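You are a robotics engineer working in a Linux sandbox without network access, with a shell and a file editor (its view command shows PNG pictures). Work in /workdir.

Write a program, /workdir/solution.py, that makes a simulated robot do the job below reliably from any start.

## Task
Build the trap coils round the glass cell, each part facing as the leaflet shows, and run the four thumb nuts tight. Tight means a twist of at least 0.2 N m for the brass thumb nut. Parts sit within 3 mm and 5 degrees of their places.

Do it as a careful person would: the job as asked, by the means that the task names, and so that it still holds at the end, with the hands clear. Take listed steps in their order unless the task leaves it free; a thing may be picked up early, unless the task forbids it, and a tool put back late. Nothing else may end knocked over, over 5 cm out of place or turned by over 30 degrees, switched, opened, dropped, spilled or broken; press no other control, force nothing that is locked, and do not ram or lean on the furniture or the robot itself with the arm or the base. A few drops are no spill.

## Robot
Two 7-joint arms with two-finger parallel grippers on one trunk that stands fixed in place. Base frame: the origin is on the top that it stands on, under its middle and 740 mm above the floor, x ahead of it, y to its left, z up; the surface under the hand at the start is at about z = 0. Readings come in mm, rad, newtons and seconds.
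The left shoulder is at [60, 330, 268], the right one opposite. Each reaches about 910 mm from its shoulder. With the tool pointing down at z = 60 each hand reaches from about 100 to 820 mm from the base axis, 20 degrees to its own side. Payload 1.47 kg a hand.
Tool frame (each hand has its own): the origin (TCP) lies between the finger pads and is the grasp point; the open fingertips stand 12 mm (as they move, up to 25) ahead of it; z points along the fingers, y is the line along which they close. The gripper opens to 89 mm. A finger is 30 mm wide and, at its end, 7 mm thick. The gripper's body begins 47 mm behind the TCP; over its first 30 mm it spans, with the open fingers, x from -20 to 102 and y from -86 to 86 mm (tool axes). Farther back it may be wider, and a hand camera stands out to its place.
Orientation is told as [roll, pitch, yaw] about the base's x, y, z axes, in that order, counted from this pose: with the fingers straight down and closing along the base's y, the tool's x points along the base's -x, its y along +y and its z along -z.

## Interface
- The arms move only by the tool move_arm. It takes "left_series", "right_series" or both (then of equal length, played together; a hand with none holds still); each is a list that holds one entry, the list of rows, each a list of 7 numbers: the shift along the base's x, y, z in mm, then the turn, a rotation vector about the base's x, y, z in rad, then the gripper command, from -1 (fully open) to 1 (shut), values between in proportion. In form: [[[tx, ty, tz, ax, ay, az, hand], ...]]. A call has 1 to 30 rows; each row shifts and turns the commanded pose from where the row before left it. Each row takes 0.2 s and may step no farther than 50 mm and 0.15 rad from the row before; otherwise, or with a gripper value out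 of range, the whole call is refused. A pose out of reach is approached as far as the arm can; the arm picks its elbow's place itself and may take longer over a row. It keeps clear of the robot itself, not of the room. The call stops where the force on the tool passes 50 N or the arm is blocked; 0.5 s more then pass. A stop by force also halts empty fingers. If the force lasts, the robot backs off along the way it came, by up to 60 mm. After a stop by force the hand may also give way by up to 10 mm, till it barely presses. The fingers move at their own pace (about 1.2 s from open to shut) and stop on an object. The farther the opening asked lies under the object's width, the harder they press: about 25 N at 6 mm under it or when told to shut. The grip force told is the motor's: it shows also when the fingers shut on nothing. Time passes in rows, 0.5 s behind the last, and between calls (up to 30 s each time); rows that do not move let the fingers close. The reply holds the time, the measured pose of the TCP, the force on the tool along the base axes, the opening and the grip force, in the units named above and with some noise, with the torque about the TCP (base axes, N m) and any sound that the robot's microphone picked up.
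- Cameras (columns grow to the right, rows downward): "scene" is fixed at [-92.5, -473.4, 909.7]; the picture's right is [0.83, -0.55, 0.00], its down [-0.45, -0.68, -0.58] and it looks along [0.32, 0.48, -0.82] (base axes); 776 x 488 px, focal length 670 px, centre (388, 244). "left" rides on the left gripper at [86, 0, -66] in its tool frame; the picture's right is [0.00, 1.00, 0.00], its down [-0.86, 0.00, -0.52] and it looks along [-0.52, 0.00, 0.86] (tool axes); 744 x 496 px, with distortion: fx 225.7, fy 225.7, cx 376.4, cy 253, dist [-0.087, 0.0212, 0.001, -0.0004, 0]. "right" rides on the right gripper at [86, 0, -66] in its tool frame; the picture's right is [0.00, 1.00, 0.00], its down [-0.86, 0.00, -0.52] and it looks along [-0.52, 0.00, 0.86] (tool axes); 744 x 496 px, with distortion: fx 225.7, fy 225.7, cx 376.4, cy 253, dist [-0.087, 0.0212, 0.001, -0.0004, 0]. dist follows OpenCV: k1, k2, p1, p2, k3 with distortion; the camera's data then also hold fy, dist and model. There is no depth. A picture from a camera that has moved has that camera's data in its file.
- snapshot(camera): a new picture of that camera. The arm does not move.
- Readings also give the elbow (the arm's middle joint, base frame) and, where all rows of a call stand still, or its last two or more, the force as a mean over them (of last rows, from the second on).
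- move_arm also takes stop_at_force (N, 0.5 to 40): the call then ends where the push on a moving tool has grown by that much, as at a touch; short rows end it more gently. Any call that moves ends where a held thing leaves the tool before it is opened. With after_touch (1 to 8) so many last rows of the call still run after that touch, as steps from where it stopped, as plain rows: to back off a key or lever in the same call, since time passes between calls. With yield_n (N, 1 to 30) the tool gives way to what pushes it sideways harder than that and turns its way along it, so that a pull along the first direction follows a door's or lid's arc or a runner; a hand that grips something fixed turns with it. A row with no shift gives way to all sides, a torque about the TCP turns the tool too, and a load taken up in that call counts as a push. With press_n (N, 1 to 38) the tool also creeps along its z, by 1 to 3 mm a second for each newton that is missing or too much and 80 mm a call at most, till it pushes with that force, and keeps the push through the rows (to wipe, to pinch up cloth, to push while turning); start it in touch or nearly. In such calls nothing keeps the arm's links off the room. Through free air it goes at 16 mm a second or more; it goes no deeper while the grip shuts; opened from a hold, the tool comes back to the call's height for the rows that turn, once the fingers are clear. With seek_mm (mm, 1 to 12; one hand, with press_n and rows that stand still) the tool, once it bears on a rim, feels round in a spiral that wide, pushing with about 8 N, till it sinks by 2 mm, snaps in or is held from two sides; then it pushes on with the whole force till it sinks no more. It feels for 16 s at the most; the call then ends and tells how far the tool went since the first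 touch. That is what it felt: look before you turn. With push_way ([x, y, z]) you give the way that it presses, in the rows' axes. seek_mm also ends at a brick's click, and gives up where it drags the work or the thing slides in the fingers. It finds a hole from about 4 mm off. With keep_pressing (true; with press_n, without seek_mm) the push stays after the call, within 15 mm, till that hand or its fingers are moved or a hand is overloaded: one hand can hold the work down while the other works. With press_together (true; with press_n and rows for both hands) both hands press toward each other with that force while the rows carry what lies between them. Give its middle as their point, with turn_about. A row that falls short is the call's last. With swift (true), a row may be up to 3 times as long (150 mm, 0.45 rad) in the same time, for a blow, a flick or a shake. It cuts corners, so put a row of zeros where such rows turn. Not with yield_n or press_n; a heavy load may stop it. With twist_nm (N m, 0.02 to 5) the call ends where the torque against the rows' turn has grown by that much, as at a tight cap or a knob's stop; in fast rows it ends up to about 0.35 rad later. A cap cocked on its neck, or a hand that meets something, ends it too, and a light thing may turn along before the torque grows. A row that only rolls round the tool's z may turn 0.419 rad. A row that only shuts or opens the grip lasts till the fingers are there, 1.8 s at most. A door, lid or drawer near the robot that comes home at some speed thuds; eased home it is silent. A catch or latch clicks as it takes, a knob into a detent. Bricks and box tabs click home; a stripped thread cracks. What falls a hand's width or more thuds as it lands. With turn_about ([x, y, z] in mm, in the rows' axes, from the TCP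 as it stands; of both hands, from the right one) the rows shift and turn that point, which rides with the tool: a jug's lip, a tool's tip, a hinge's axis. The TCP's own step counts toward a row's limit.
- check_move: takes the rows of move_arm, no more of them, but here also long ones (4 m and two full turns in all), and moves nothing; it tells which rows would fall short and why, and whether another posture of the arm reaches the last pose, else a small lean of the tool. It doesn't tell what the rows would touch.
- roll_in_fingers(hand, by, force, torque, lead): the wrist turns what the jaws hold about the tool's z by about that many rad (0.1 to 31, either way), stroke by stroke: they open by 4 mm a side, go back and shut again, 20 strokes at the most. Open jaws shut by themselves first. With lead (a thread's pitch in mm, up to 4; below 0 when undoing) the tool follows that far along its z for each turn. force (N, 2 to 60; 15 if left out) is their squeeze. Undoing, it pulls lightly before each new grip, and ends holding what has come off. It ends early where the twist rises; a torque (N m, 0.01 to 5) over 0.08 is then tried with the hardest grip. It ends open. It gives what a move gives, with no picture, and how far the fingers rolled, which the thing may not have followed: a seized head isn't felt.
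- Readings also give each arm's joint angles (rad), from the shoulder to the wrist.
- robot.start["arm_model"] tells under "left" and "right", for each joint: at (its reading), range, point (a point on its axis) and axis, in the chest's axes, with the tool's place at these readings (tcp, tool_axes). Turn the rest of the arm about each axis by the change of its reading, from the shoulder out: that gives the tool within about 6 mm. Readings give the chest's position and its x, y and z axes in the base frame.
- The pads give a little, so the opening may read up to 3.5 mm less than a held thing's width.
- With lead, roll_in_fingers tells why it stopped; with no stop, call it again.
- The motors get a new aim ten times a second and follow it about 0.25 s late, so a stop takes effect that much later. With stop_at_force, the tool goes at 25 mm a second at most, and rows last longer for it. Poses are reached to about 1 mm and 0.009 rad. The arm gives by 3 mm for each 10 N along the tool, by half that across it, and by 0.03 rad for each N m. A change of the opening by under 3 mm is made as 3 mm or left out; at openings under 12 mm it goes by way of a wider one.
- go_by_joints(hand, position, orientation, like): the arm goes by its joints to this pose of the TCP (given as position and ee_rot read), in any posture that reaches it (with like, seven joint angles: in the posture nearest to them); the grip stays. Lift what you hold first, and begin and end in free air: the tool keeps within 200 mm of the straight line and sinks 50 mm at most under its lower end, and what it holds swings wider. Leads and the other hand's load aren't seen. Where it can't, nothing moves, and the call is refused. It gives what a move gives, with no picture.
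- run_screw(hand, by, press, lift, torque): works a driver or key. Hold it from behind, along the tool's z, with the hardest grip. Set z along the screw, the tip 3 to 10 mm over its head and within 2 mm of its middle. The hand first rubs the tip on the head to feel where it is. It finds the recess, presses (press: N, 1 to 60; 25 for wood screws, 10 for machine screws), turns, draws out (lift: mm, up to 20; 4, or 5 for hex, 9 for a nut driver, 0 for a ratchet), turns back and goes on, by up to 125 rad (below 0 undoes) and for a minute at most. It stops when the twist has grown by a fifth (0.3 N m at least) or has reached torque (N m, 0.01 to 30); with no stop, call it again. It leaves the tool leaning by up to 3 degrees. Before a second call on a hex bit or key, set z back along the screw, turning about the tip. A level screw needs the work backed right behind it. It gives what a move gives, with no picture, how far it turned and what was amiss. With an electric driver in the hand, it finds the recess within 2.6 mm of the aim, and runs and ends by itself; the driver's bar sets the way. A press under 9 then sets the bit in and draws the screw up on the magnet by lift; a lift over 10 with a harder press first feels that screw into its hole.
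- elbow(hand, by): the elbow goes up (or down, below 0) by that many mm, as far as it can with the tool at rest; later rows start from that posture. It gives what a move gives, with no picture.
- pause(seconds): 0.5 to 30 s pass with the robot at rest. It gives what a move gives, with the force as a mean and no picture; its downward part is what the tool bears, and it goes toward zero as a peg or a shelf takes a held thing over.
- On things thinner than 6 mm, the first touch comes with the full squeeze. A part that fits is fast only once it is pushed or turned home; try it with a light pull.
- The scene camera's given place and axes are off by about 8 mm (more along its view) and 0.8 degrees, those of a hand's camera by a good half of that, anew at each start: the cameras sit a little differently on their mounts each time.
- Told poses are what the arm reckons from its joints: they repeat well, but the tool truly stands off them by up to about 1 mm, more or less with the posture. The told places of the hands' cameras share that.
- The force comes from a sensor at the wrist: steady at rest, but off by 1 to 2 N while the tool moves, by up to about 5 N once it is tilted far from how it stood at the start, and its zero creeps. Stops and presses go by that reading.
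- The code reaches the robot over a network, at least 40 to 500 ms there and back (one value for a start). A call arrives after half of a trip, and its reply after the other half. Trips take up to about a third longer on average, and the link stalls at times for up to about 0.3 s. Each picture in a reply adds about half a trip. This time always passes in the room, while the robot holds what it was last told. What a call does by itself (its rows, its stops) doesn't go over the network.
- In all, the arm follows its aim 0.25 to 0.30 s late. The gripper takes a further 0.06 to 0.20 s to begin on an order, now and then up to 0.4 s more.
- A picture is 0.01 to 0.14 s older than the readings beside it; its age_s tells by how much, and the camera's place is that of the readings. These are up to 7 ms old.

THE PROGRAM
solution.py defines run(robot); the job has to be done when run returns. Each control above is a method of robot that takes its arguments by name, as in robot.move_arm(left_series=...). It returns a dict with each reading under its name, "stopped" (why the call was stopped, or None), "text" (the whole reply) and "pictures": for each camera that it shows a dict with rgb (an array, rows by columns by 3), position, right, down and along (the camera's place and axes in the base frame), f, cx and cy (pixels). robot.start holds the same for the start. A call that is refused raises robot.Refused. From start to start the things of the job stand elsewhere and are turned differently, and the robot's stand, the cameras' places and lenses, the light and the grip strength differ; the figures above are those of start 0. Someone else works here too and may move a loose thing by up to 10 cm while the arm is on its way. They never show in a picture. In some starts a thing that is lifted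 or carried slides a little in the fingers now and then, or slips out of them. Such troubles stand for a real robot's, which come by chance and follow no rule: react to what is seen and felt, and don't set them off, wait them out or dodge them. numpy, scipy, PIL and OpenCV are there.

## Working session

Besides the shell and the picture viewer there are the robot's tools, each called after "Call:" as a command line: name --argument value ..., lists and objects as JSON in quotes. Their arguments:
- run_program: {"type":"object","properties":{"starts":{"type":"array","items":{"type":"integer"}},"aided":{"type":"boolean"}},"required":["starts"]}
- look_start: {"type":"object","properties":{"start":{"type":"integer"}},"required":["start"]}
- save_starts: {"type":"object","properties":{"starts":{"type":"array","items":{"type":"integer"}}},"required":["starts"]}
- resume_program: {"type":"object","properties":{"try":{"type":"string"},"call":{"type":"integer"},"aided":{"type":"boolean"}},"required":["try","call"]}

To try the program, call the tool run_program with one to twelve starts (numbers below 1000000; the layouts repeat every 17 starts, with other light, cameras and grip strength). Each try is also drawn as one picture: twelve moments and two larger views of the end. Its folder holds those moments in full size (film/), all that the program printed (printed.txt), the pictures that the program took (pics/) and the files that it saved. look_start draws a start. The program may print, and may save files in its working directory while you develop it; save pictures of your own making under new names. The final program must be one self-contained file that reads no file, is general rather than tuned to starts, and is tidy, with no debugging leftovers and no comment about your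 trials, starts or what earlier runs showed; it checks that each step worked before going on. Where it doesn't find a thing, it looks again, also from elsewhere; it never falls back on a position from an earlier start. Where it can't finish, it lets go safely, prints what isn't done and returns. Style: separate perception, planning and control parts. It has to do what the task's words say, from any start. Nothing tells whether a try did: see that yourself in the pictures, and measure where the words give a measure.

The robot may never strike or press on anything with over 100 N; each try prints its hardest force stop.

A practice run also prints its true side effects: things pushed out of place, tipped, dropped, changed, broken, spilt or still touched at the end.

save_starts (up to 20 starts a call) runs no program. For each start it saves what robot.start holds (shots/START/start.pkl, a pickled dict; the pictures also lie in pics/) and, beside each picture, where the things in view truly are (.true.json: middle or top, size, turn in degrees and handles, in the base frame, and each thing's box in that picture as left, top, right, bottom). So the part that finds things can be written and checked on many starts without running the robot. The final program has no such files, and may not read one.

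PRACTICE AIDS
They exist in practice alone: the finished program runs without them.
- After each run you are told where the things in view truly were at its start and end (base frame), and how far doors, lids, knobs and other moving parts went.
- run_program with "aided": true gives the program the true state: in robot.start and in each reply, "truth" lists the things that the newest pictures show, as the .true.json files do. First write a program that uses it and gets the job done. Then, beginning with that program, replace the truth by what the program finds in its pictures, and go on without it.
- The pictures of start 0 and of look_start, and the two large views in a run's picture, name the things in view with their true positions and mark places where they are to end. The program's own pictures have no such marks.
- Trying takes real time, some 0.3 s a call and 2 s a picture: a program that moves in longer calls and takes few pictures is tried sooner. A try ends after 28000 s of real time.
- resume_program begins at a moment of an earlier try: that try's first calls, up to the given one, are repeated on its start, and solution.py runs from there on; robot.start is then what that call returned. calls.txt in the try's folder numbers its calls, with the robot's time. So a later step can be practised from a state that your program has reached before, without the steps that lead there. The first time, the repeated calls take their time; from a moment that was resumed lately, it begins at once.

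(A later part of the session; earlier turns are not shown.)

```bash
cd /workdir && grep -v "view\|(touch\|reply roll" runs/014_start21/log.txt | cut -c1-230 | sed -n '186,275p'; grep -c CHECK runs/014_start21/log.txt; tail -1 runs/014_start21/log.txt;  tail -1 runs/014_start17/log.txt
```

```text
  660.8 c410   refit blue coil q0.67 d[0.23 0.44 0.21] r[ 0.    0.   -4.02]
  665.6 c412 MOVE copper plate [234.29 279.15   4.  ] arm -1 seat lean 0 0 twist 5.2 3.7 D534
  679.1 c415   lower 99.6 r p[239.8  253.46 101.1 ] F[-0.1  0.   0.1] w40.8 tw5.15
  685.9 c420   settle 3 miss 0.28 r p[240.5  253.06  36.8 ] F[-0.1  0.1  0.2] w40.8 tw5.12
  687.0 c421   lower 29.2 r p[241.   252.96  30.5 ] F[-0.3  0.3  0.3] w40.8 tw5.14
  688.3 c422   lower 26.2 r p[240.8  252.56  26.7 ] F[-0.2  0.   0.1] w40.8 tw5.14
  689.6 c423   grip 0.0 r p[240.9  253.06  27.9 ] F[-0.2  1.4  0.6] w30.3 tw5.14
  696.1 c427   refit copper plate q0.74 d[-0.38 -0.33  0.58] r[ 0.35  0.48 -4.4 ]
  696.1 c427   refit stand q0.64 d[0.01 0.02 0.  ] r[ 0.    0.   -0.22]
  696.1 c427 INSERT copper plate seated [337.89  96.69 125.47] entry 141.9
  704.8 c434   settle 7 miss 0.38 r p[337.9   96.46 146.1 ] F[-0.3  0.1 -3.7] w30.3 tw3.73
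  706.9 c435   lower 135.9 r p[338.1   96.66 137.3 ] F[-0.2  0.  -3.7] w30.3 tw3.73
  708.0 c436   lower 129.5 r p[337.8   96.36 129.7 ] F[ 0.   0.4 -3.8] w30.3 tw3.73
  709.5 c437   lower 123.5 r p[337.8   96.56 125.2 ] F[ 0.1  0.4 -2.9] w30.3 tw3.74
  710.9 c438   grip 41.0 r p[337.8   96.56 125.2 ] F[-0.3  0.2  0.3] w41.1 tw3.73
  713.8 c442   refit copper plate q0.73 d[-0.24 -0.29 -0.1 ] r[ 0.    0.   -2.52]
  719.6 c444 MOVE thumb nut [ 238.55 -203.35    7.5 ] arm 1 seat lean 0 0 twist 3.1 3.2 D486
  730.1 c446   lower 99.8 l p[ 239.14 -202.31  100.1 ] F[ 0.2 -0.2  0.1] w37.5 tw3.04
  735.3 c449   settle 1 miss 0.37 l p[ 238.24 -202.91   42.7 ] F[ 0.  -0.1 -0.1] w37.5 tw3.03
  736.6 c450   lower 31.3 l p[ 238.04 -203.21   30.7 ] F[0.1 0.  0.4] w37.5 tw3.03
  737.7 c451   lower 28.3 l p[ 237.74 -202.91   27.8 ] F[-0.1 -0.1  0. ] w37.5 tw3.03
  739.2 c452   grip 0.0 l p[ 237.74 -202.91   27.8 ] F[ 0.   0.  -0.1] w26.1 tw3.03
  744.6 c456   refit thumb nut q0.71 d[-0.57  0.18 -0.01] r[ 0.12 -0.05  0.02]
  744.6 c456   refit stand q0.47 d[-0.03 -0.    0.  ] r[0.   0.   0.51]
  744.6 c456 INSERT thumb nut seated [325.18  56.15 138.29] entry 141.2
  747.6 c458   settle 2 miss 0.24 l p[325.14  56.29 143.2 ] F[-0.1 -0.1 -0.4] w26.1 tw3.24
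  749.3 c459   lower 136.3 l p[324.64  56.79 138.7 ] F[ 0.   0.3 -0.1] w26.1 tw3.23 STOP
  792.7 c460   roll (12.566, False) l p[324.54  56.69 135.8 ] F[0.3 0.1 0.3] w38.7 tw0.15 tilt 0.006
  794.8 c462   settle 2 miss 0.28 l p[324.74  56.39 138.2 ] F[ 0.4 -0.4 -0.1] w38.7 tw0.14
  854.2 c463   roll (12.566, False) l p[324.64  56.79 136.7 ] F[ 0.1 -0.2 -0.1] w38.7 tw3.13 tilt 0.016
  857.4 c466   settle 3 miss 0.13 l p[325.14  56.19 136.4 ] F[ 0.1 -0.4  0.2] w38.7 tw3.13
  908.7 c467   roll (12.566, False) l p[324.84  56.79 135.4 ] F[ 0.2 -0.3  0.1] w38.7 tw3.09 tilt 0.011
  911.8 c470   settle 3 miss 0.10 l p[325.14  56.19 133.6 ] F[ 0.  -0.6  0. ] w38.7 tw3.11
  927.4 c471   roll (0.541, True) l p[325.44  55.89 133.3 ] F[ 0.  -0.2  0.1] w39.6 tw3.35 STOP tilt 0.006
  928.8 c472   grip 37.0 l p[325.44  55.89 133.3 ] F[ 0.1 -0.5  0.1] w36.3 tw3.35
  931.7 c476   refit thumb nut q0.77 d[-0.4  -0.44  0.07] r[ 0.  0. -0.]
  931.7 c477 MOVE thumb nut [184.76  73.51   7.5 ] arm 1 seat lean 0 0 twist 3.2 3.1 D209
  937.5 c479   lower 99.8 l p[184.64  73.79 100.1 ] F[ 0.  -0.7  0.4] w36.3 tw3.01
  945.3 c485   settle 4 miss 0.29 l p[185.54  74.49  42.2 ] F[ 0.  -0.4 -0.2] w36.3 tw3.05
  946.6 c486   lower 31.3 l p[185.44  74.79  30.9 ] F[ 0.4 -0.7  0.3] w36.3 tw3.07
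  947.7 c487   lower 28.3 l p[185.64  73.99  27.9 ] F[ 0.1 -0.4  0.1] w36.3 tw3.08
  949.2 c488   grip 0.0 l p[185.54  74.09  27.8 ] F[ 0.  -0.1  0. ] w26.1 tw3.08
  956.0 c492   refit thumb nut q0.75 d[-0.21  0.33 -0.  ] r[ 0.02 -0.05  0.01]
  956.0 c492   refit stand q0.56 d[ 0.01 -0.01  0.  ] r[ 0.    0.   -0.31]
  956.0 c492 INSERT thumb nut seated [405.06 136.66 138.3 ] entry 141.2
  963.5 c498   settle 6 miss 0.19 l p[404.84 136.69 143.3 ] F[ 0.2 -0.4 -0.5] w26.1 tw3.11
  965.2 c499   lower 136.3 l p[404.94 137.09 138.3 ] F[-0.2  0.2  0.1] w26.1 tw3.11 STOP
 1016.2 c500   roll (12.566, False) l p[404.44 136.79 136.1 ] F[ 0.  -0.2 -0.3] w38.7 tw3.11 tilt 0.009
 1020.4 c504   settle 4 miss 0.18 l p[404.44 136.59 138.1 ] F[0.2 0.  0. ] w38.7 tw3.10
 1071.8 c505   roll (12.566, False) l p[404.54 137.29 135.7 ] F[-0.1 -0.2 -0.1] w38.7 tw3.08 tilt 0.009
 1077.2 c510   settle 5 miss 0.27 l p[404.54 136.89 136.  ] F[ 0.  -0.1 -0.4] w38.7 tw3.09
 1128.5 c511   roll (12.566, False) l p[404.34 136.89 133.8 ] F[ 0.  -0.2  0. ] w38.7 tw3.09 tilt 0.011
 1132.7 c515   settle 4 miss 0.13 l p[404.54 136.79 134.6 ] F[-0.2  0.  -0.1] w38.7 tw3.08
 1147.0 c516   roll (0.367, True) l p[404.44 137.09 134.3 ] F[ 0.  -0.4 -0.2] w39.6 tw2.43 STOP tilt 0.002
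 1148.5 c517   grip 37.0 l p[404.44 137.09 134.3 ] F[ 0.  -0.1 -0.2] w36.3 tw2.43
 1151.4 c521   refit thumb nut q0.75 d[-0.5  -0.61  0.05] r[ 0.  0. -0.]
 1155.4 c523 MOVE thumb nut [ 415.51 -224.54   15.5 ] arm -1 seat lean 0 0 twist 3.9 3.1 D295
 1162.1 c525   lower 99.8 r p[ 416.   -225.14  101.3 ] F[-0.4  0.2  0.4] w37.2 tw3.79
 1167.2 c529   settle 2 miss 0.28 r p[ 415.5  -224.74   52.4 ] F[-0.3  0.4  0.2] w37.2 tw3.91
 1168.5 c530   lower 39.3 r p[ 415.8  -224.94   41.1 ] F[-0.5  0.3  0.4] w37.2 tw3.96
 1169.6 c531   lower 36.3 r p[ 415.8  -225.04   38.2 ] F[-0.4  0.2  0.5] w37.2 tw3.97
 1171.1 c532   grip 0.0 r p[ 415.9  -224.74   38.3 ] F[-0.5  0.7  0.5] w25.2 tw3.98
 1177.3 c536   refit thumb nut q0.78 d[-0.46  0.23  3.12] r[-1.79 12.39  0.06]
 1177.3 c536   refit stand q0.51 d[-0.   -0.01  0.  ] r[0.   0.   0.07]
 1177.3 c536 INSERT thumb nut seated [324.7  137.06 143.92] entry 146.8
 1185.9 c543   settle 7 miss 0.46 r p[324.8  136.86 150.8 ] F[-0.4  0.5 -0.3] w25.2 tw3.21
 1188.0 c544   lower 141.9 r p[324.6  136.96 144.2 ] F[-0.3 -0.2  0.5] w25.2 tw3.21 STOP
 1230.0 c545   roll (12.566, False) r p[324.6  136.46 142.9 ] F[-0.3  0.3  0.5] w38.4 tw0.11 tilt 0.014
 1234.2 c549   settle 4 miss 0.07 r p[324.6  136.16 138.5 ] F[-0.6  0.2  0.3] w38.4 tw0.10
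 1293.7 c550   roll (12.566, False) r p[324.3  135.76 135.3 ] F[-0.7 -0.1  0.3] w38.4 tw3.05 tilt 0.017
 1296.8 c553   settle 3 miss 0.27 r p[324.4  136.56 136.1 ] F[-0.6  0.2  0.6] w38.4 tw3.02
 1347.8 c554   roll (12.566, False) r p[324.4  137.16 133.2 ] F[-0.5  0.2  0.4] w38.4 tw2.99 tilt 0.012
 1354.4 c560   settle 6 miss 0.25 r p[324.4  136.36 134.9 ] F[-0.4  0.1  0.3] w38.4 tw3.01
 1368.7 c561   roll (0.471, True) r p[324.4  136.46 134.7 ] F[-0.8  0.1  0.5] w38.4 tw3.48 STOP tilt 0.004
 1369.6 c562   grip 37.0 r p[324.4  136.46 134.8 ] F[-0.9  0.2  0.5] w38.4 tw3.48
 1372.6 c566   refit thumb nut q0.67 d[-0.52  0.01 -0.03] r[0. 0. 0.]
 1378.6 c568 CHECK ['row 11, 12, 13, 14, 15 (row 11: the arm would meet the other arm; short by 67.0 mm and 0.0 rad; another posture of the arm reaches the last pose)']
 1378.6 c569 CHECK ['row 11, 12, 13, 14, 15 (row 11: the arm would meet the other arm; short by 67.0 mm and 0.0 rad; another posture of the arm reaches the last pose)']
 1378.6 c570 CHECK ['row 11, 12, 13, 14, 15 (row 11: the arm would meet the other arm; short by 70.0 mm and 0.0 rad; another posture of the arm reaches the last pose)']
 1378.6 c571 CHECK ['row 11, 12, 13, 14, 15 (row 11: the arm would meet the other arm; short by 67.0 mm and 0.0 rad; another posture of the arm reaches the last pose)']
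 1378.6 c572 CHECK ['row 11, 12, 13, 14, 15 (row 11: the arm would meet the other arm; short by 70.0 mm and 0.0 rad; another posture of the arm reaches the last pose)']
 1378.6 c573 CHECK ['row 11, 12, 13, 14 (row 11: the arm would meet the other arm; short by 61.0 mm and 0.105 rad; another posture of the arm reaches the last pose)']
 1378.6 c574 CHECK ['row 11, 12, 13, 14, 15 (row 11: the arm would meet the other arm; short by 70.0 mm and 0.0 rad; another posture of the arm reaches the last pose)']
 1378.6 c575 CHECK ['row 11, 12, 13, 14 (row 11: the arm would meet the other arm; short by 61.0 mm and 0.105 rad; another posture of the arm reaches the last pose)']
 1378.6 c576 CHECK ['row 11, 12, 13, 14 (row 11: the arm would meet the other arm; short by 61.0 mm and 0.087 rad; another posture of the arm reaches the last pose)']
 1378.6 c577 CHECK ['row 11, 12, 13, 14 (row 11: the arm would meet the other arm; short by 61.0 mm and 0.105 rad; another posture of the arm reaches the last pose)']
 1378.6 c578 CHECK ['row 11, 12, 13, 14 (row 11: the arm would meet the other arm; short by 61.0 mm and 0.087 rad; another posture of the arm reaches the last pose)']
 1378.6 c579 CHECK ['row 11, 12, 13, 14 (row 11: the arm would meet the other arm; short by 61.0 mm and 0.087 rad; another posture of the arm reaches the last pose)']
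 1378.6 c580 CHECK ['row 11, 12, 13, 14, 15, 16, 17, 18 (row 11: the arm would meet the other arm; short by 67.0 mm and 0.0 rad; another posture of the arm reaches the last pose)']
 1378.6 c581 CHECK ['row 11, 12, 13, 14, 15, 16, 17, 18 (row 11: the arm would meet the other arm; short by 67.0 mm and 0.0 rad; another posture of the arm reaches the last pose)']
323
 1486.9 c888 END cpu 77
 1629.3 c630 END cpu 30
```

```bash
cd /workdir && grep "SEARCH" runs/014_start21/log.txt | head -1; grep -v "view\|(touch\|reply roll\|lower\|settle" runs/014_start17/log.txt | cut -c1-250 | sed -n '1,140p' | grep -v "refit stand\|INSERT\|grip [1-9]"; sed -n 1,3p runs/014_start17/calls.txt; ls runs/014_start17
```

```text
   65.9 c38 SEARCH [0, 1, 2, 3, 4, 5, 6, 7, 8, 9, 10, 11] leaflet [526.  90. 133.] t0 | peg board [ 392. -243.   12.] t0 | stand [364.  95.  57.] t0 | copper plate [405. 338.   4.] t0 | copper plate [234. 279.   4.] t0 | red coil [275. -89.  10.] t0 | blue coil [434. -74.  10.] t0 | glass cell [212. 462.  22.] t0 | spacer [ 449. -350.   29.] t0 | spacer [ 251. -333.   29.] t0 | spacer [ 400. -293.   37.] t0 | spacer [ 185. -172.   29.] t0 | thumb nut [ 415. -224.   16.] t0 | thumb nut [185.  74.   8.] t0 | thumb nut [ 129. -227.    8.] t0 | thumb nut [ 239. -203.    8.] t0 MISSING []
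   61.6 c38 SEARCH [0, 1, 2, 3, 4, 5, 6, 7, 8, 9, 10, 11] leaflet [512. 111. 133.] t0 | peg board [ 339. -246.   12.] t0 | stand [376.  89.  57.] t0 | copper plate [366. 347.   4.] t0 | copper plate [ 78. 189.   4.] t0 | red coil [268. -65.  10.] t0 
   89.2 c50 GAUGE right [-3.95  1.63 -2.2 ] [0.15 1.89 8.77] shift [0. 0. 0.] offset [-1.09 -0.82  0.  ] stand [375.79  87.13   0.  ] -9.328436035639285
  115.6 c63 GAUGE left [ 5.01 -1.05 -3.13] [1.37 5.01 2.3 ] shift [-0.71 -1.84 -0.  ] offset [-0.96 -1.   -0.  ] stand [375.79  87.13   0.  ] -9.328436035639285
  115.6 c64 MOVE copper plate [365.72 346.78   4.  ] arm 1 seat lean 0 0 twist 2.6 2.0 D243
  132.5 c73   grip 0.0 l p[374.94 368.4   27.9 ] F[0.3 0.3 0.6] w33.6 tw2.61
  138.0 c77   refit copper plate q0.77 d[ 0.11  0.12 -0.52] r[ -0.23  -0.66 -12.59]
  151.2 c87 PRINT Copper plate: it sticks on its way down.
  157.1 c91   refit copper plate q0.65 d[0.37 0.19 0.32] r[-0.29  0.61  1.  ]
  169.4 c97 MOVE copper plate [359.24 344.53   4.  ] arm 1 seat lean 0 0 twist 3.0 2.0 D226
  183.2 c107   grip 0.0 l p[359.14 371.9   26.8 ] F[ 0.7  0.6 -0.3] w33.6 tw2.98
  189.2 c111   refit copper plate q0.77 d[-0.43  0.04 -0.62] r[ 0.08 -0.29  3.71]
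  210.7 c129   refit copper plate q0.78 d[0.38 0.15 0.17] r[0.   0.   1.78]
  210.7 c130 MOVE red coil [268.45 -64.91   9.5 ] arm 1 seat lean 0 0 twist 2.6 3.7 D357
  224.0 c138   grip 0.0 l p[240.84 -64.7   27.8 ] F[ 0.7  0.8 -0.5] w30.4 tw2.88
  229.8 c142   refit red coil q0.87 d[ 1.21  0.39 -0.15] r[ 0.07  1.07 15.32]
  249.8 c157   refit red coil q0.70 d[0.77 0.11 0.05] r[0.   0.   5.18]
  249.8 c158 MOVE glass cell [203.69 131.46  22.  ] arm 1 seat lean 0 0 twist 2.9 1.9 D170
  263.9 c167   grip 0.0 l p[202.34 129.4   35.9 ] F[0.5 0.3 0. ] w30.0 tw2.71
  269.6 c171   refit glass cell q0.40 d[-0.1   0.08 -0.26] r[-0.3  -0.51  3.31]
  286.0 c184   refit glass cell q0.48 d[ 0.42 -0.65 -0.14] r[0.   0.   3.55]
  290.7 c186 MOVE spacer [ 304.2  -331.55   28.8 ] arm -1 seat lean 0 0 twist 3.1 1.9 D173
  304.3 c195   grip 0.0 r p[ 303.81 -332.22   62.7 ] F[-0.3 -0.3  0.3] w14.8 tw2.65
  310.8 c199   refit spacer q0.57 d[-0.25 -0.19  0.02] r[ 0.38 -0.82 -0.24]
  328.1 c212   refit spacer q0.68 d[ 0.11  0.55 -0.02] r[0. 0. 0.]
  328.1 c213 MOVE spacer [ 396.97 -160.31   28.8 ] arm -1 seat lean 0 0 twist 3.2 2.0 D304
  335.5 c217 PRINT Spacer: things are no longer where they were.
  351.2 c227 SEARCH [36, 37, 38] thumb nut [ 373. -234.   15.] t0 MISSING []
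  351.2 c228 MOVE spacer [ 396.17 -160.21   28.8 ] arm -1 seat lean 0 0 twist 3.2 2.0 D303
  367.5 c239   grip 0.0 r p[ 396.41 -159.72   61.2 ] F[-0.1 -0.4  0.1] w16.1 tw3.33
  373.6 c243   refit spacer q0.82 d[-0.31  0.05  0.02] r[-0.21 -0.81  0.26]
  391.3 c257   refit spacer q0.75 d[ 0.23  0.35 -0.03] r[0. 0. 0.]
  391.3 c258 MOVE spacer [101.69 -44.91  28.8 ] arm -1 seat lean 0 0 twist 1.7 2.8 D216
  406.7 c269   grip 0.0 r p[101.81 -45.92  63.9 ] F[-0.7 -0.6  0.4] w14.8 tw1.38
  412.8 c273   refit spacer q0.87 d[-0.56  0.02  0.  ] r[-0.15 -0.17 -0.01]
  428.9 c285   refit spacer q0.75 d[ 0.33  0.55 -0.04] r[ 0.  0. -0.]
  428.9 c286 MOVE spacer [ 398.6  -335.62    7.69] arm -1 relay [ 424.25 -375.     56.34] lean 60 30 twist 5.3 3.2 D363
  449.5 c295   grip 0.0 r p[ 398.51 -363.12   25.9 ] F[0.8 0.4 0.9] w14.8 tw4.83
  459.8 c300   refit spacer q0.85 d[-0.34 -0.06  0.01] r[ 0.04 -0.1  -2.31]
  471.5 c306 MOVE spacer [ 405.64 -374.88   28.8 ] arm -1 seat lean 0 0 twist 3.3 2.1 D276
  485.4 c317   grip 0.0 r p[ 405.31 -375.02   62.7 ] F[-0.4  0.   0.6] w14.8 tw3.54
  492.1 c321   refit spacer q0.67 d[-0.13 -0.41  0.01] r[ 0.78 -0.54 -0.32]
  506.2 c331   refit spacer q0.57 d[-0.07  0.37 -0.01] r[0. 0. 0.]
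  506.2 c332 MOVE blue coil [395.2  -70.68   9.5 ] arm -1 seat lean 0 0 twist 4.1 3.6 D326
  522.3 c341   grip 0.0 r p[368.51 -72.42  26.8 ] F[0.1 0.  0.5] w33.6 tw3.67
  526.9 c345   refit blue coil q0.73 d[-0.25  0.19 -0.21] r[-0.33  0.42  3.79]
  552.3 c368   refit blue coil q0.67 d[ 0.4   0.45 -0.29] r[ 0.    0.   -0.31]
  552.3 c369 CHECK ['row 7, 8, 9, 10, 11, 12, 13 (row 7: the arm would meet the other arm; short by 15.0 mm and 0.14 rad; another posture of the arm reaches the last pose)']
  552.3 c370 CHECK ['row 8, 9, 10, 11, 12, 13, 14 (row 8: the arm would meet the other arm; short by 10.0 mm and 0.105 rad; another posture of the arm reaches the last pose)']
  557.8 c372 MOVE copper plate [ 78.19 189.3    4.  ] arm 1 seat lean 10 10 twist 3.0 0.6 D115
  577.6 c384   grip 0.0 l p[104.64 189.3   30.  ] F[1.  2.1 0.2] w29.2 tw3.60
  578.6 c385   reply move_arm stopped in row 3 (left hand): the held thing left the tool; the commanded pose is now the measured one {'stopped in row 3 (left hand)': 'the held thing left the tool; the commanded pose is now the measured one'}
  578.6 c385 PRINT Copper plate: it slipped out of the fingers.
  589.5 c392 SEARCH [54, 55] copper plate [ 70. 175.   4.] t0 MISSING []
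  594.2 c394 CHECK ['row 11, 12, 13 (row 11: the arm would meet the other arm; short by 6.0 mm and 0.017 rad; another posture of the arm reaches the last pose)']
  594.2 c395 CHECK ['row 11, 12, 13 (row 11: the arm would meet the other arm; short by 10.0 mm and 0.017 rad; another posture of the arm reaches the last pose)']
  594.2 c396 MOVE copper plate [ 70.34 174.9    4.  ] arm -1 seat lean 0 0 twist 0.5 5.2 D442
  617.5 c408   grip 0.0 r p[ 94.91 186.58  27.6 ] F[-1.2 -1.   1.7] w30.4 tw0.18
  629.6 c413   refit copper plate q0.63 d[ 0.97 -0.24 -0.17] r[ 0.29 -0.22 -2.02]
  646.1 c429 PRINT Copper plate: it sticks on its way down.
  652.0 c433   refit copper plate q0.78 d[ 0.08  0.17 -0.18] r[-0.52  1.77 -0.37]
  670.4 c440 MOVE copper plate [166.02  91.21   4.  ] arm 1 seat lean 0 0 twist 2.8 3.7 D176
  686.4 c449   grip 0.0 l p[139.74  91.    26.1 ] F[0.1 2.3 0.4] w30.4 tw3.64
  692.1 c453   refit copper plate q0.74 d[ 0.11  0.37 -0.63] r[0.11 0.56 4.6 ]
  708.0 c468   refit copper plate q0.71 d[0.68 0.07 0.17] r[ 0.    0.   -0.72]
  712.1 c470 MOVE thumb nut [133.55 -89.01   7.5 ] arm -1 seat lean 0 0 twist 3.2 3.2 D176
  729.8 c480   grip 0.0 r p[133.61 -88.92  28.1 ] F[-0.6 -0.8  0.4] w25.6 tw3.62
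  735.2 c484   refit thumb nut q0.70 d[-0.08 -0.25  0.01] r[-0.13  0.39 -0.16]
  795.9 c493   roll (12.566, False) r p[408.71  40.78 138.1 ] F[-0.2 -0.9  0.3] w38.4 tw3.11 tilt 0.018
  853.3 c500   roll (12.566, False) r p[408.91  41.18 136.6 ] F[-0.6 -0.9  0.3] w38.4 tw3.12 tilt 0.013
  905.7 c502   roll (12.566, False) r p[408.81  40.98 133.8 ] F[-0.4 -0.7 -0.1] w38.4 tw3.12 tilt 0.013
  919.5 c504   roll (0.017, True) r p[408.81  41.18 134.9 ] F[-0.7 -0.7  0. ] w38.4 tw2.77 STOP tilt 0.007
  923.0 c509   refit thumb nut q0.67 d[-0.26  0.02 -0.02] r[ 0.  0. -0.]
  923.0 c510 MOVE thumb nut [ 373.09 -233.78   15.5 ] arm -1 seat lean 0 0 twist 3.9 3.3 D252
  938.0 c519   grip 0.0 r p[ 372.91 -233.52   36.3 ] F[-0.2 -1.   0. ] w25.9 tw3.89
  943.9 c523   refit thumb nut q0.77 d[-0.28  0.04  0.01] r[-0.02  0.38  0.07]
 1000.7 c529   roll (12.566, False) r p[342.51 133.28 138.1 ] F[-0.4 -0.8  0. ] w38.9 tw3.12 tilt 0.011
 1054.4 c532   roll (12.566, False) r p[342.81 133.38 136.8 ] F[-0.4 -0.6 -0.1] w38.9 tw3.14 tilt 0.014
 1107.5 c535   roll (12.566, False) r p[342.41 132.88 134.8 ] F[-1.  -1.2 -0.2] w38.9 tw3.13 tilt 0.004
 1162.8 c537   roll (9.111, True) r p[342.51 132.58 131.3 ] F[-0.5 -0.9 -0.1] w39.1 tw3.30 STOP tilt 0.007
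 1166.8 c542   refit thumb nut q0.63 d[-0.15 -0.27 -0.01] r[0. 0. 0.]
 1172.5 c544 MOVE thumb nut [ 289.44 -164.44    7.5 ] arm 1 seat lean 0 0 twist 2.7 3.3 D469
 1190.2 c552   grip 0.0 l p[ 289.64 -164.8    27.1 ] F[0.7 1.4 0.2] w25.6 tw2.71
 1195.1 c556   refit thumb nut q0.79 d[-0.28  0.    0.  ] r[-0.03  0.23 -0.  ]
 1251.2 c561   roll (12.566, False) l p[329.84  54.   134.8 ] F[ 0.9  1.2 -0.1] w38.4 tw3.19 tilt 0.013
 1303.3 c563   roll (12.566, False) l p[329.74  54.3  137.1 ] F[ 0.8  1.  -0.3] w38.4 tw3.17 tilt 0.013
 1355.7 c565   roll (12.566, False) l p[329.54  53.7  134.4 ] F[ 1.2  1.3 -0.4] w38.4 tw3.20 tilt 0.015
 1376.5 c573   roll (0.175, True) l p[329.34  54.5  134.7 ] F[0.8 1.3 0. ] w38.4 tw2.66 STOP tilt 0.001
 1379.9 c578   refit thumb nut q0.61 d[0.28 0.24 0.03] r[ 0.  0. -0.]
 1384.7 c580 MOVE thumb nut [ 234.57 -305.92   10.38] arm -1 relay [ 334.   -390.     29.84] lean 43 0 twist 5.3 3.4 D141
 1402.0 c589   grip 0.0 r p[ 232.01 -318.02   29.7 ] F[1.4 0.  0.4] w25.2 tw5.16
 1410.5 c593   refit thumb nut q0.75 d[-0.64 -0.05  0.01] r[ 0.01  0.33 -0.29]
 1422.5 c599 MOVE thumb nut [ 330.22 -390.4     7.5 ] arm -1 seat lean 0 0 twist 3.1 3.1 D201
 1434.8 c607   grip 0.0 r p[ 331.21 -390.52   27.5 ] F[-0.2 -0.5  0.1] w25.9 tw3.07
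 1441.9 c611   refit thumb nut q0.73 d[-0.72 -0.06  0.01] r[-0.02  0.31 -0.07]
1 6.3 s move_arm
2 7.5 s move_arm
3 8.3 s move_arm
calls.txt
film
film.png
log.txt
pics
printed.txt
solution.py
views
```

View /workdir/runs/014_start21/film.png

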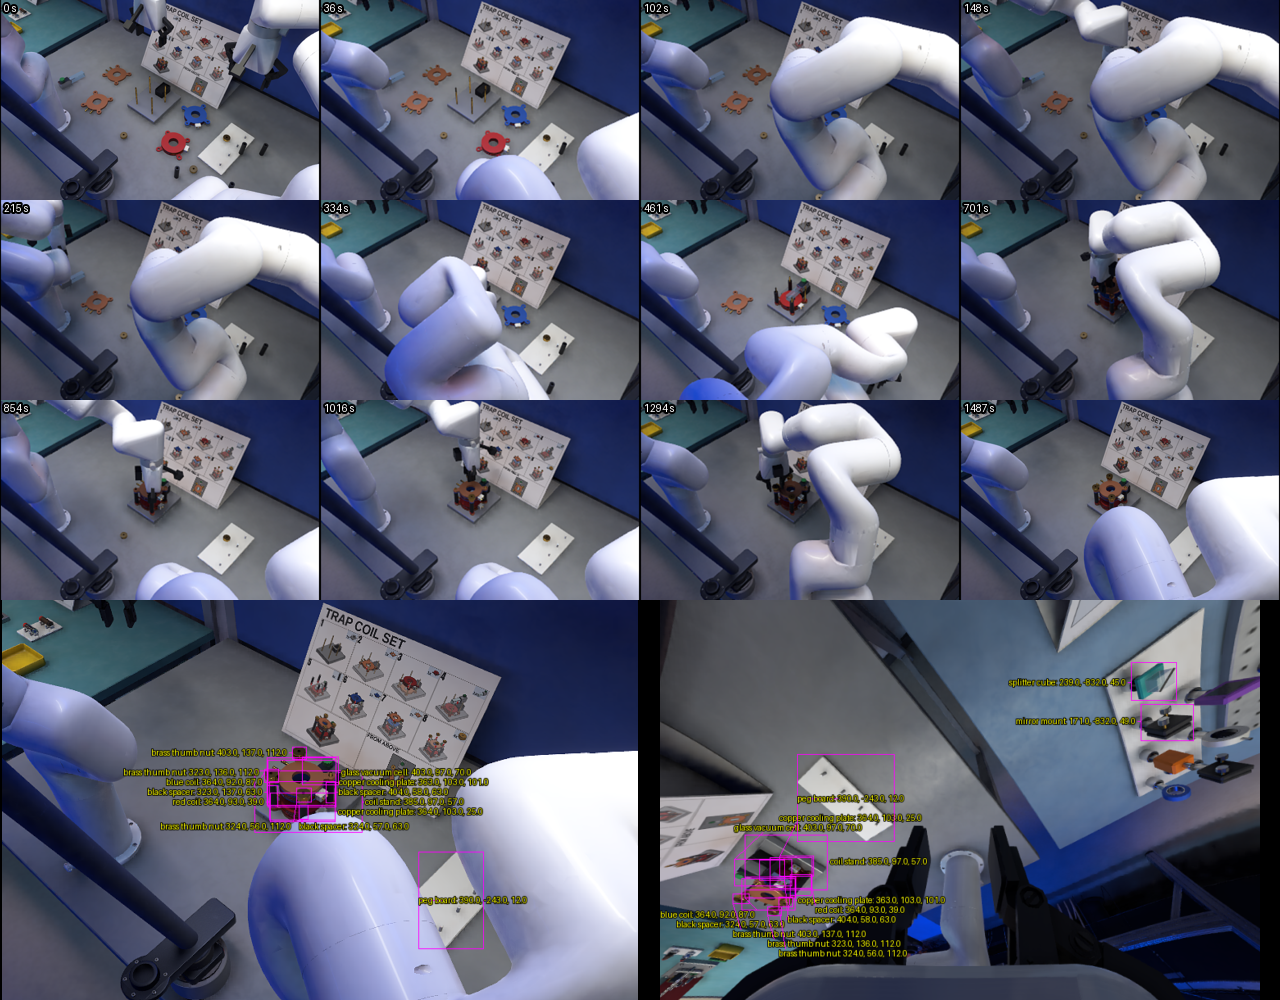

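```bash
cd /workdir; ls; ls dev runs; wc -l dev/p*.py dev/dbg.py; cat dev/build.sh; cat dev/p1.py
```

```text
dev
pics
runs
shots
solution.py
start0
dev:
all1.sh
base.py
build.sh
c1.py
cam.py
data.py
dbg.py
e1.py
e2.py
fit0.py
m1.py
m2.py
m3.py
p1.py
p2.py
p3.py
p4.py
p5.py
p6.py
t1.py
t2.py
t3.py
t4.py
t5.py
t6.py
t7.py
t8.py
v1.py
v2.py

runs:
002_start4
003_start4
004_start15
005_start4
006_start4
007_start4
008_start4
009_start4
010_start4
011_start0
011_start13
011_start16
011_start9
012_start1
012_start10
012_start11
012_start12
012_start14
012_start2
012_start3
012_start4
012_start5
012_start6
012_start7
012_start8
013_start4
014_start17
014_start21
014_start30
  286 dev/p1.py
  278 dev/p2.py
  343 dev/p3.py
  281 dev/p4.py
  120 dev/p5.py
  417 dev/p6.py
   67 dev/dbg.py
 1792 total
#!/bin/sh
# usage: build.sh [extra files]; no argument gives the clean solution
cd /workdir/dev; (for i in 1 2 3 4 5 6; do cat p$i.py; [ $i = 6 ] || echo; done; for f in "$@"; do cat $f; done) > ../solution.py; python3 -m py_compile ../solution.py && rm -rf ../__pycache__ && wc -l ../solution.py
"""Builds the trap coils round the glass cell and runs the four thumb nuts tight.

The file has four parts: the shapes of the things and of the hand, perception (finding and
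measuring things in the hand cameras' pictures), planning (grasps, clearance and routes) and
control (moving the arms and doing the job step by step). Lengths are mm, angles rad.
"""
import heapq
import math
from collections import namedtuple
from functools import lru_cache
from itertools import count, islice, product

import cv2
import numpy as np
from scipy.spatial.transform import Rotation

# =============================================================================================
# Shapes
# =============================================================================================

UP = np.array([0.0, 0.0, 1.0])
TURN = 2 * math.pi


def spin(vector):
    return Rotation.from_rotvec(vector).as_matrix()


def spin_of(matrix):
    return Rotation.from_matrix(matrix).as_rotvec()


def about_z(angle):
    return spin([0.0, 0.0, angle])


def unit(vectors):
    return vectors / (np.linalg.norm(vectors, axis=-1, keepdims=True) + 1e-12)


def wrap(angle):
    return (angle + math.pi) % TURN - math.pi


def flat_distance(a, b):
    return math.hypot(a[0] - b[0], a[1] - b[1])


class Pose:
    """A rigid placement: the axes R (as columns) and the origin t."""

    def __init__(self, t=(0.0, 0.0, 0.0), R=None):
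        self.t = np.array(t, float)
        self.R = np.eye(3) if R is None else np.array(R, float)

    def __matmul__(self, other):
        return Pose(self.apply(other.t), self.R @ other.R)

    def inverse(self):
        return Pose(-self.t @ self.R, self.R.T)

    def apply(self, points):
        return np.asarray(points, float) @ self.R.T + self.t

    def local(self, points):
        return (np.asarray(points, float) - self.t) @ self.R

    def shifted(self, by):
        return Pose(self.t + by, self.R)

    def turned(self, vector, pivot):
        turn = spin(vector)
        return Pose(pivot + turn @ (self.t - pivot), turn @ self.R)

    @property
    def axis(self):
        return self.R[:, 2]

    @property
    def yaw(self):
        return math.atan2(self.R[1, 0], self.R[0, 0])

    @property
    def tilt(self):
        return math.acos(np.clip(self.R[2, 2], -1.0, 1.0))


def spaced(low, high, step):
    return np.linspace(low, high, max(2, math.ceil((high - low) / step) + 1))


def slab_span(start, ways, half):
    """Where along each ray it enters and leaves the slab from -half to half."""
    ways = np.where(np.abs(ways) < 1e-9, 1e-9, ways)
    first, second = (-half - start) / ways, (half - start) / ways
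    return np.minimum(first, second), np.maximum(first, second)


class Box:
    """A block between two corners. Only exact shapes are used for measuring."""

    def __init__(self, low, high, colour=None, exact=True, frame=Pose()):
        low, high = np.array(low, float), np.array(high, float)
        self.pose, self.half = frame @ Pose((low + high) / 2), (high - low) / 2
        self.colour, self.exact = colour, exact
        self.size = float(np.linalg.norm(self.half))

    def outline(self, eye, step):
        """Points on the outline as seen from eye, its direction there, and a way outward."""
        found = [np.zeros((0, 9))]
        for axis in range(3):
            a, b = (axis + 1) % 3, (axis + 2) % 3
            count = int(np.clip(2 * self.half[axis] / step, 2, 40))
            for side_a, side_b in ((1, 1), (1, -1), (-1, 1), (-1, -1)):
                if (eye[a] * side_a > self.half[a]) != (eye[b] * side_b > self.half[b]):
                    edge = np.zeros((count, 9))
                    edge[:, axis] = ((np.arange(count) + 0.5) * 2 / count - 1) * self.half[axis]
                    edge[:, a], edge[:, b] = side_a * self.half[a], side_b * self.half[b]
                    edge[:, 3 + axis], edge[:, 6 + a], edge[:, 6 + b] = 1, side_a, side_b
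                    found.append(edge)
        return np.hsplit(np.vstack(found), 3)

    def entry(self, eye, ways):
        """The multiple of each way at which its ray from eye meets the shape, or infinity."""
        enter, leave = slab_span(eye, ways, self.half)
        enter, leave = enter.max(axis=1), leave.min(axis=1)
        return np.where((enter < leave) & (leave > 0), enter, np.inf)

    def surface(self, step):
        grid = np.stack(np.meshgrid(*[spaced(-h, h, step) for h in self.half]), -1).reshape(-1, 3)
        return grid[(np.abs(grid) > self.half - 1e-6).any(axis=1)]


class Tube:
    """An upright cylinder, with or without a bore. It answers the same questions as Box."""

    def __init__(self, x, y, radius, low, high, colour=None, bore=0.0, exact=True):
        self.pose, self.half = Pose((x, y, (low + high) / 2)), (high - low) / 2
        self.radius, self.bore, self.colour, self.exact = radius, bore, colour, exact
        self.size = math.hypot(radius, self.half)

    def outline(self, eye, step):
        found = [np.zeros((0, 9))]
        for radius, outward in ((self.radius, 1), (self.bore, -1))[:2 if self.bore else 1]:
            angles = np.linspace(0, TURN, int(np.clip(TURN * radius / step, 10, 100)), False)
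            radial = np.stack([np.cos(angles), np.sin(angles), 0 * angles], 1)
            along = np.cross(UP, radial)
            wall_seen = (radial @ eye - radius) * outward > 0
            for end in (1, -1):
                rim = np.hstack([radius * radial + end * self.half * UP, along,
                                 outward * radial + end * UP])
                found.append(rim[wall_seen != (eye[2] * end > self.half)])
        away = math.hypot(eye[0], eye[1])
        if self.radius < min(away, 3 * self.half):
            count = int(np.clip(2 * self.half / step, 2, 30))
            heights = ((np.arange(count) + 0.5) * 2 / count - 1) * self.half
            for side in (1, -1):
                angle = math.atan2(eye[1], eye[0]) + side * math.acos(self.radius / away)
                radial = np.array([math.cos(angle), math.sin(angle), 0.0])
                wall = np.tile([*self.radius * radial, *UP, *radial], (count, 1))
                wall[:, 2] = heights
                found.append(wall)
        return np.hsplit(np.vstack(found), 3)

    def entry(self, eye, ways):
        enter, leave = slab_span(eye[2], ways[:, 2], self.half)
        rate = ways[:, 0] ** 2 + ways[:, 1] ** 2 + 1e-12
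        nearest = -(ways[:, :2] @ eye[:2]) / rate
        miss = eye[:2] @ eye[:2] - nearest ** 2 * rate
        within = np.sqrt(np.maximum(self.radius ** 2 - miss, 0) / rate)
        enter, leave = np.maximum(enter, nearest - within), np.minimum(leave, nearest + within)
        hit = (enter < leave) & (leave > 0)
        if self.bore:
            hollow = np.sqrt(np.maximum(self.bore ** 2 - miss, 0) / rate)
            in_bore = np.abs(enter - nearest) < hollow
            enter = np.where(in_bore, nearest + hollow, enter)
            hit &= enter < leave
        return np.where(hit, enter, np.inf)

    def surface(self, step):
        found = []
        for radius in spaced(self.bore, self.radius, step):
            angles = np.linspace(0, TURN, max(8, math.ceil(TURN * radius / step)), False)
            wall = radius in (self.bore, self.radius)
            for z in spaced(-self.half, self.half, step if wall else np.inf):
                found.append(np.stack([radius * np.cos(angles), radius * np.sin(angles),
                                       z + 0 * angles], 1))
        return np.vstack(found)


class Kind:
    """What a thing is made of. Its frame lies in its underside when it stands upright."""

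    def __init__(self, name, shapes, height, grain=3.0):
        self.name, self.shapes, self.height = name, shapes, height
        self.points = np.vstack([s.pose.apply(s.surface(grain)) for s in shapes])
        self.middle = height / 2 * UP
        self.size = float(np.linalg.norm(self.points - self.middle, axis=1).max())


class Thing:
    def __init__(self, kind, pose):
        self.kind, self.pose = kind, pose

    @property
    def middle(self):
        return self.pose.apply(self.kind.middle)

    @property
    def points(self):
        return self.pose.apply(self.kind.points)


RODS = [(40.0, -40.0), (-40.0, 40.0), (-40.0, -40.0), (40.0, 40.0)]
ROD_TOP = 113.4
BASE_TOP = 21.0
BOARD_TOP = 8.0


def ring_shapes(colour, radius, height, ears):
    shapes = [Tube(0, 0, radius, 0, height, colour, bore=18.0)]
    for x, y in RODS:
        shapes.append(Tube(x, y, 9.25, *ears, colour, bore=4.15))
        shapes.append(Tube(0.8 * x, 0.8 * y, 8.5, *ears, colour, exact=False))
    return shapes


def coil_kind(colour, ears):
    connector = Box((43, -11, 3), (58, 11, 16), "white", exact=False)
    return Kind(f"{colour} coil", ring_shapes(colour, 44.0, 19.0, ears) + [connector], 19.0)


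BARBS = [Box((-62, y - 3, 1.5), (-42, y + 3, 6.5), "barb", exact=False) for y in (-12, 12)]
PLATE = Kind("copper plate", ring_shapes("copper", 43.6, 8.0, (0, 8)) + BARBS, 8.0)
RED_COIL = coil_kind("red", (0, 4.5))
BLUE_COIL = coil_kind("blue", (14.2, 18.8))
RINGS = (PLATE, RED_COIL, BLUE_COIL)
CELL = Kind("glass cell", [Tube(0, 5.5, 10.6, 34.6, 43.8, "green"),
                           Box((-14.5, -23.2, 0), (14.5, 23.2, 29.4), "steel"),
                           Box((-10.9, -94.3, 4.2), (10.9, -27.3, 25.9), "glass")], 44.0)
SPACER = Kind("spacer", [Tube(0, 0, 7.85, 0.2, 57.8, "black")], 58.0, 2.0)
NUT = Kind("thumb nut", [Tube(0, 0, 12.9, 5.4, 14.7, "brass"), Tube(0, 0, 7.6, 0.2, 5.4, "brass"),
                         Tube(0, 0, 3.0, 14.7, 14.9, "hole"), Tube(0, 0, 3.0, 0, 0.2, "hole")],
           15.0, 2.0)
STAND = Kind("stand", [Tube(x, y, 2.9, BASE_TOP, ROD_TOP, "rod") for x, y in RODS]
             + [Box((-18.8, 47, BASE_TOP), (18.8, 101.5, 54), "black"),
                Box((-71.5, -65.5, 0), (71.5, 107.5, BASE_TOP), exact=False)], ROD_TOP, 4.0)
BOARD = Kind("peg board", [Box((-52, -105, BOARD_TOP - 0.5), (52, 105, BOARD_TOP), "white")]
             + [Tube(25, y, 2.0, BOARD_TOP, 24, "peg", exact=False) for y in (-78, -26, 26, 78)],
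             24.0, 4.0)
LEAFLET = Kind("leaflet", [
    Box((-1, -210, 0), (0, 210, 297), "paper", frame=Pose(R=spin([0, 0.47, 0]))),
    Box((0, -210, 0), (1, 210, 270), exact=False, frame=Pose((193, 0, 0), spin([0, -0.22, 0])))],
    265.0, 4.0)
ROBOT_BODY = Kind("robot", [Tube(0, 0, 50, 0, 500, exact=False)]
                  + [Tube(60, y, radius, 0, top, exact=False)
                     for y in (330, -330) for radius, top in ((46, 330), (63, 10))], 500.0, 4.0)

DOWNWARD = np.diag([-1.0, 1.0, -1.0])
FULL_OPENING = 88.8


def fingertip(opening):
    """How far the fingertips stand ahead of the TCP at this opening."""
    return math.sqrt(55.0 ** 2 - (opening / 2 - 8.9) ** 2) - 30.04


def finger_boxes(opening):
    """The two fingers with their linkage, in the tool frame."""
    tip, inner = fingertip(opening), opening / 2
    knuckle = np.interp(opening, (27, 53, 89), (62, 73, 86))
    boxes = []
    for side in (1, -1):
        for wide, near, far, back, front in ((15, inner, inner + 7, tip - 11, tip),
                                             (15, inner, inner + 12.5, tip - 45, tip - 11),
                                             (15, inner, inner + 30, tip - 65, tip - 40),
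                                             (18, inner, knuckle, -85, tip - 55)):
            near, far = sorted((side * near, side * far))
            boxes.append(Box((-wide, near, back), (wide, far, front)))
    return boxes


PALM_BOXES = [Box((-24, -53, -85), (24, 53, -47)), Box((-38, -53, -160), (38, 53, -80))]
CAMERA_BOXES = [Box((70, -16, -88), (104, 16, -53)), Box((20, -20, -160), (104, 20, -85))]
WRIST_TUBE = Tube(0, 0, 48, -290, -160)
```

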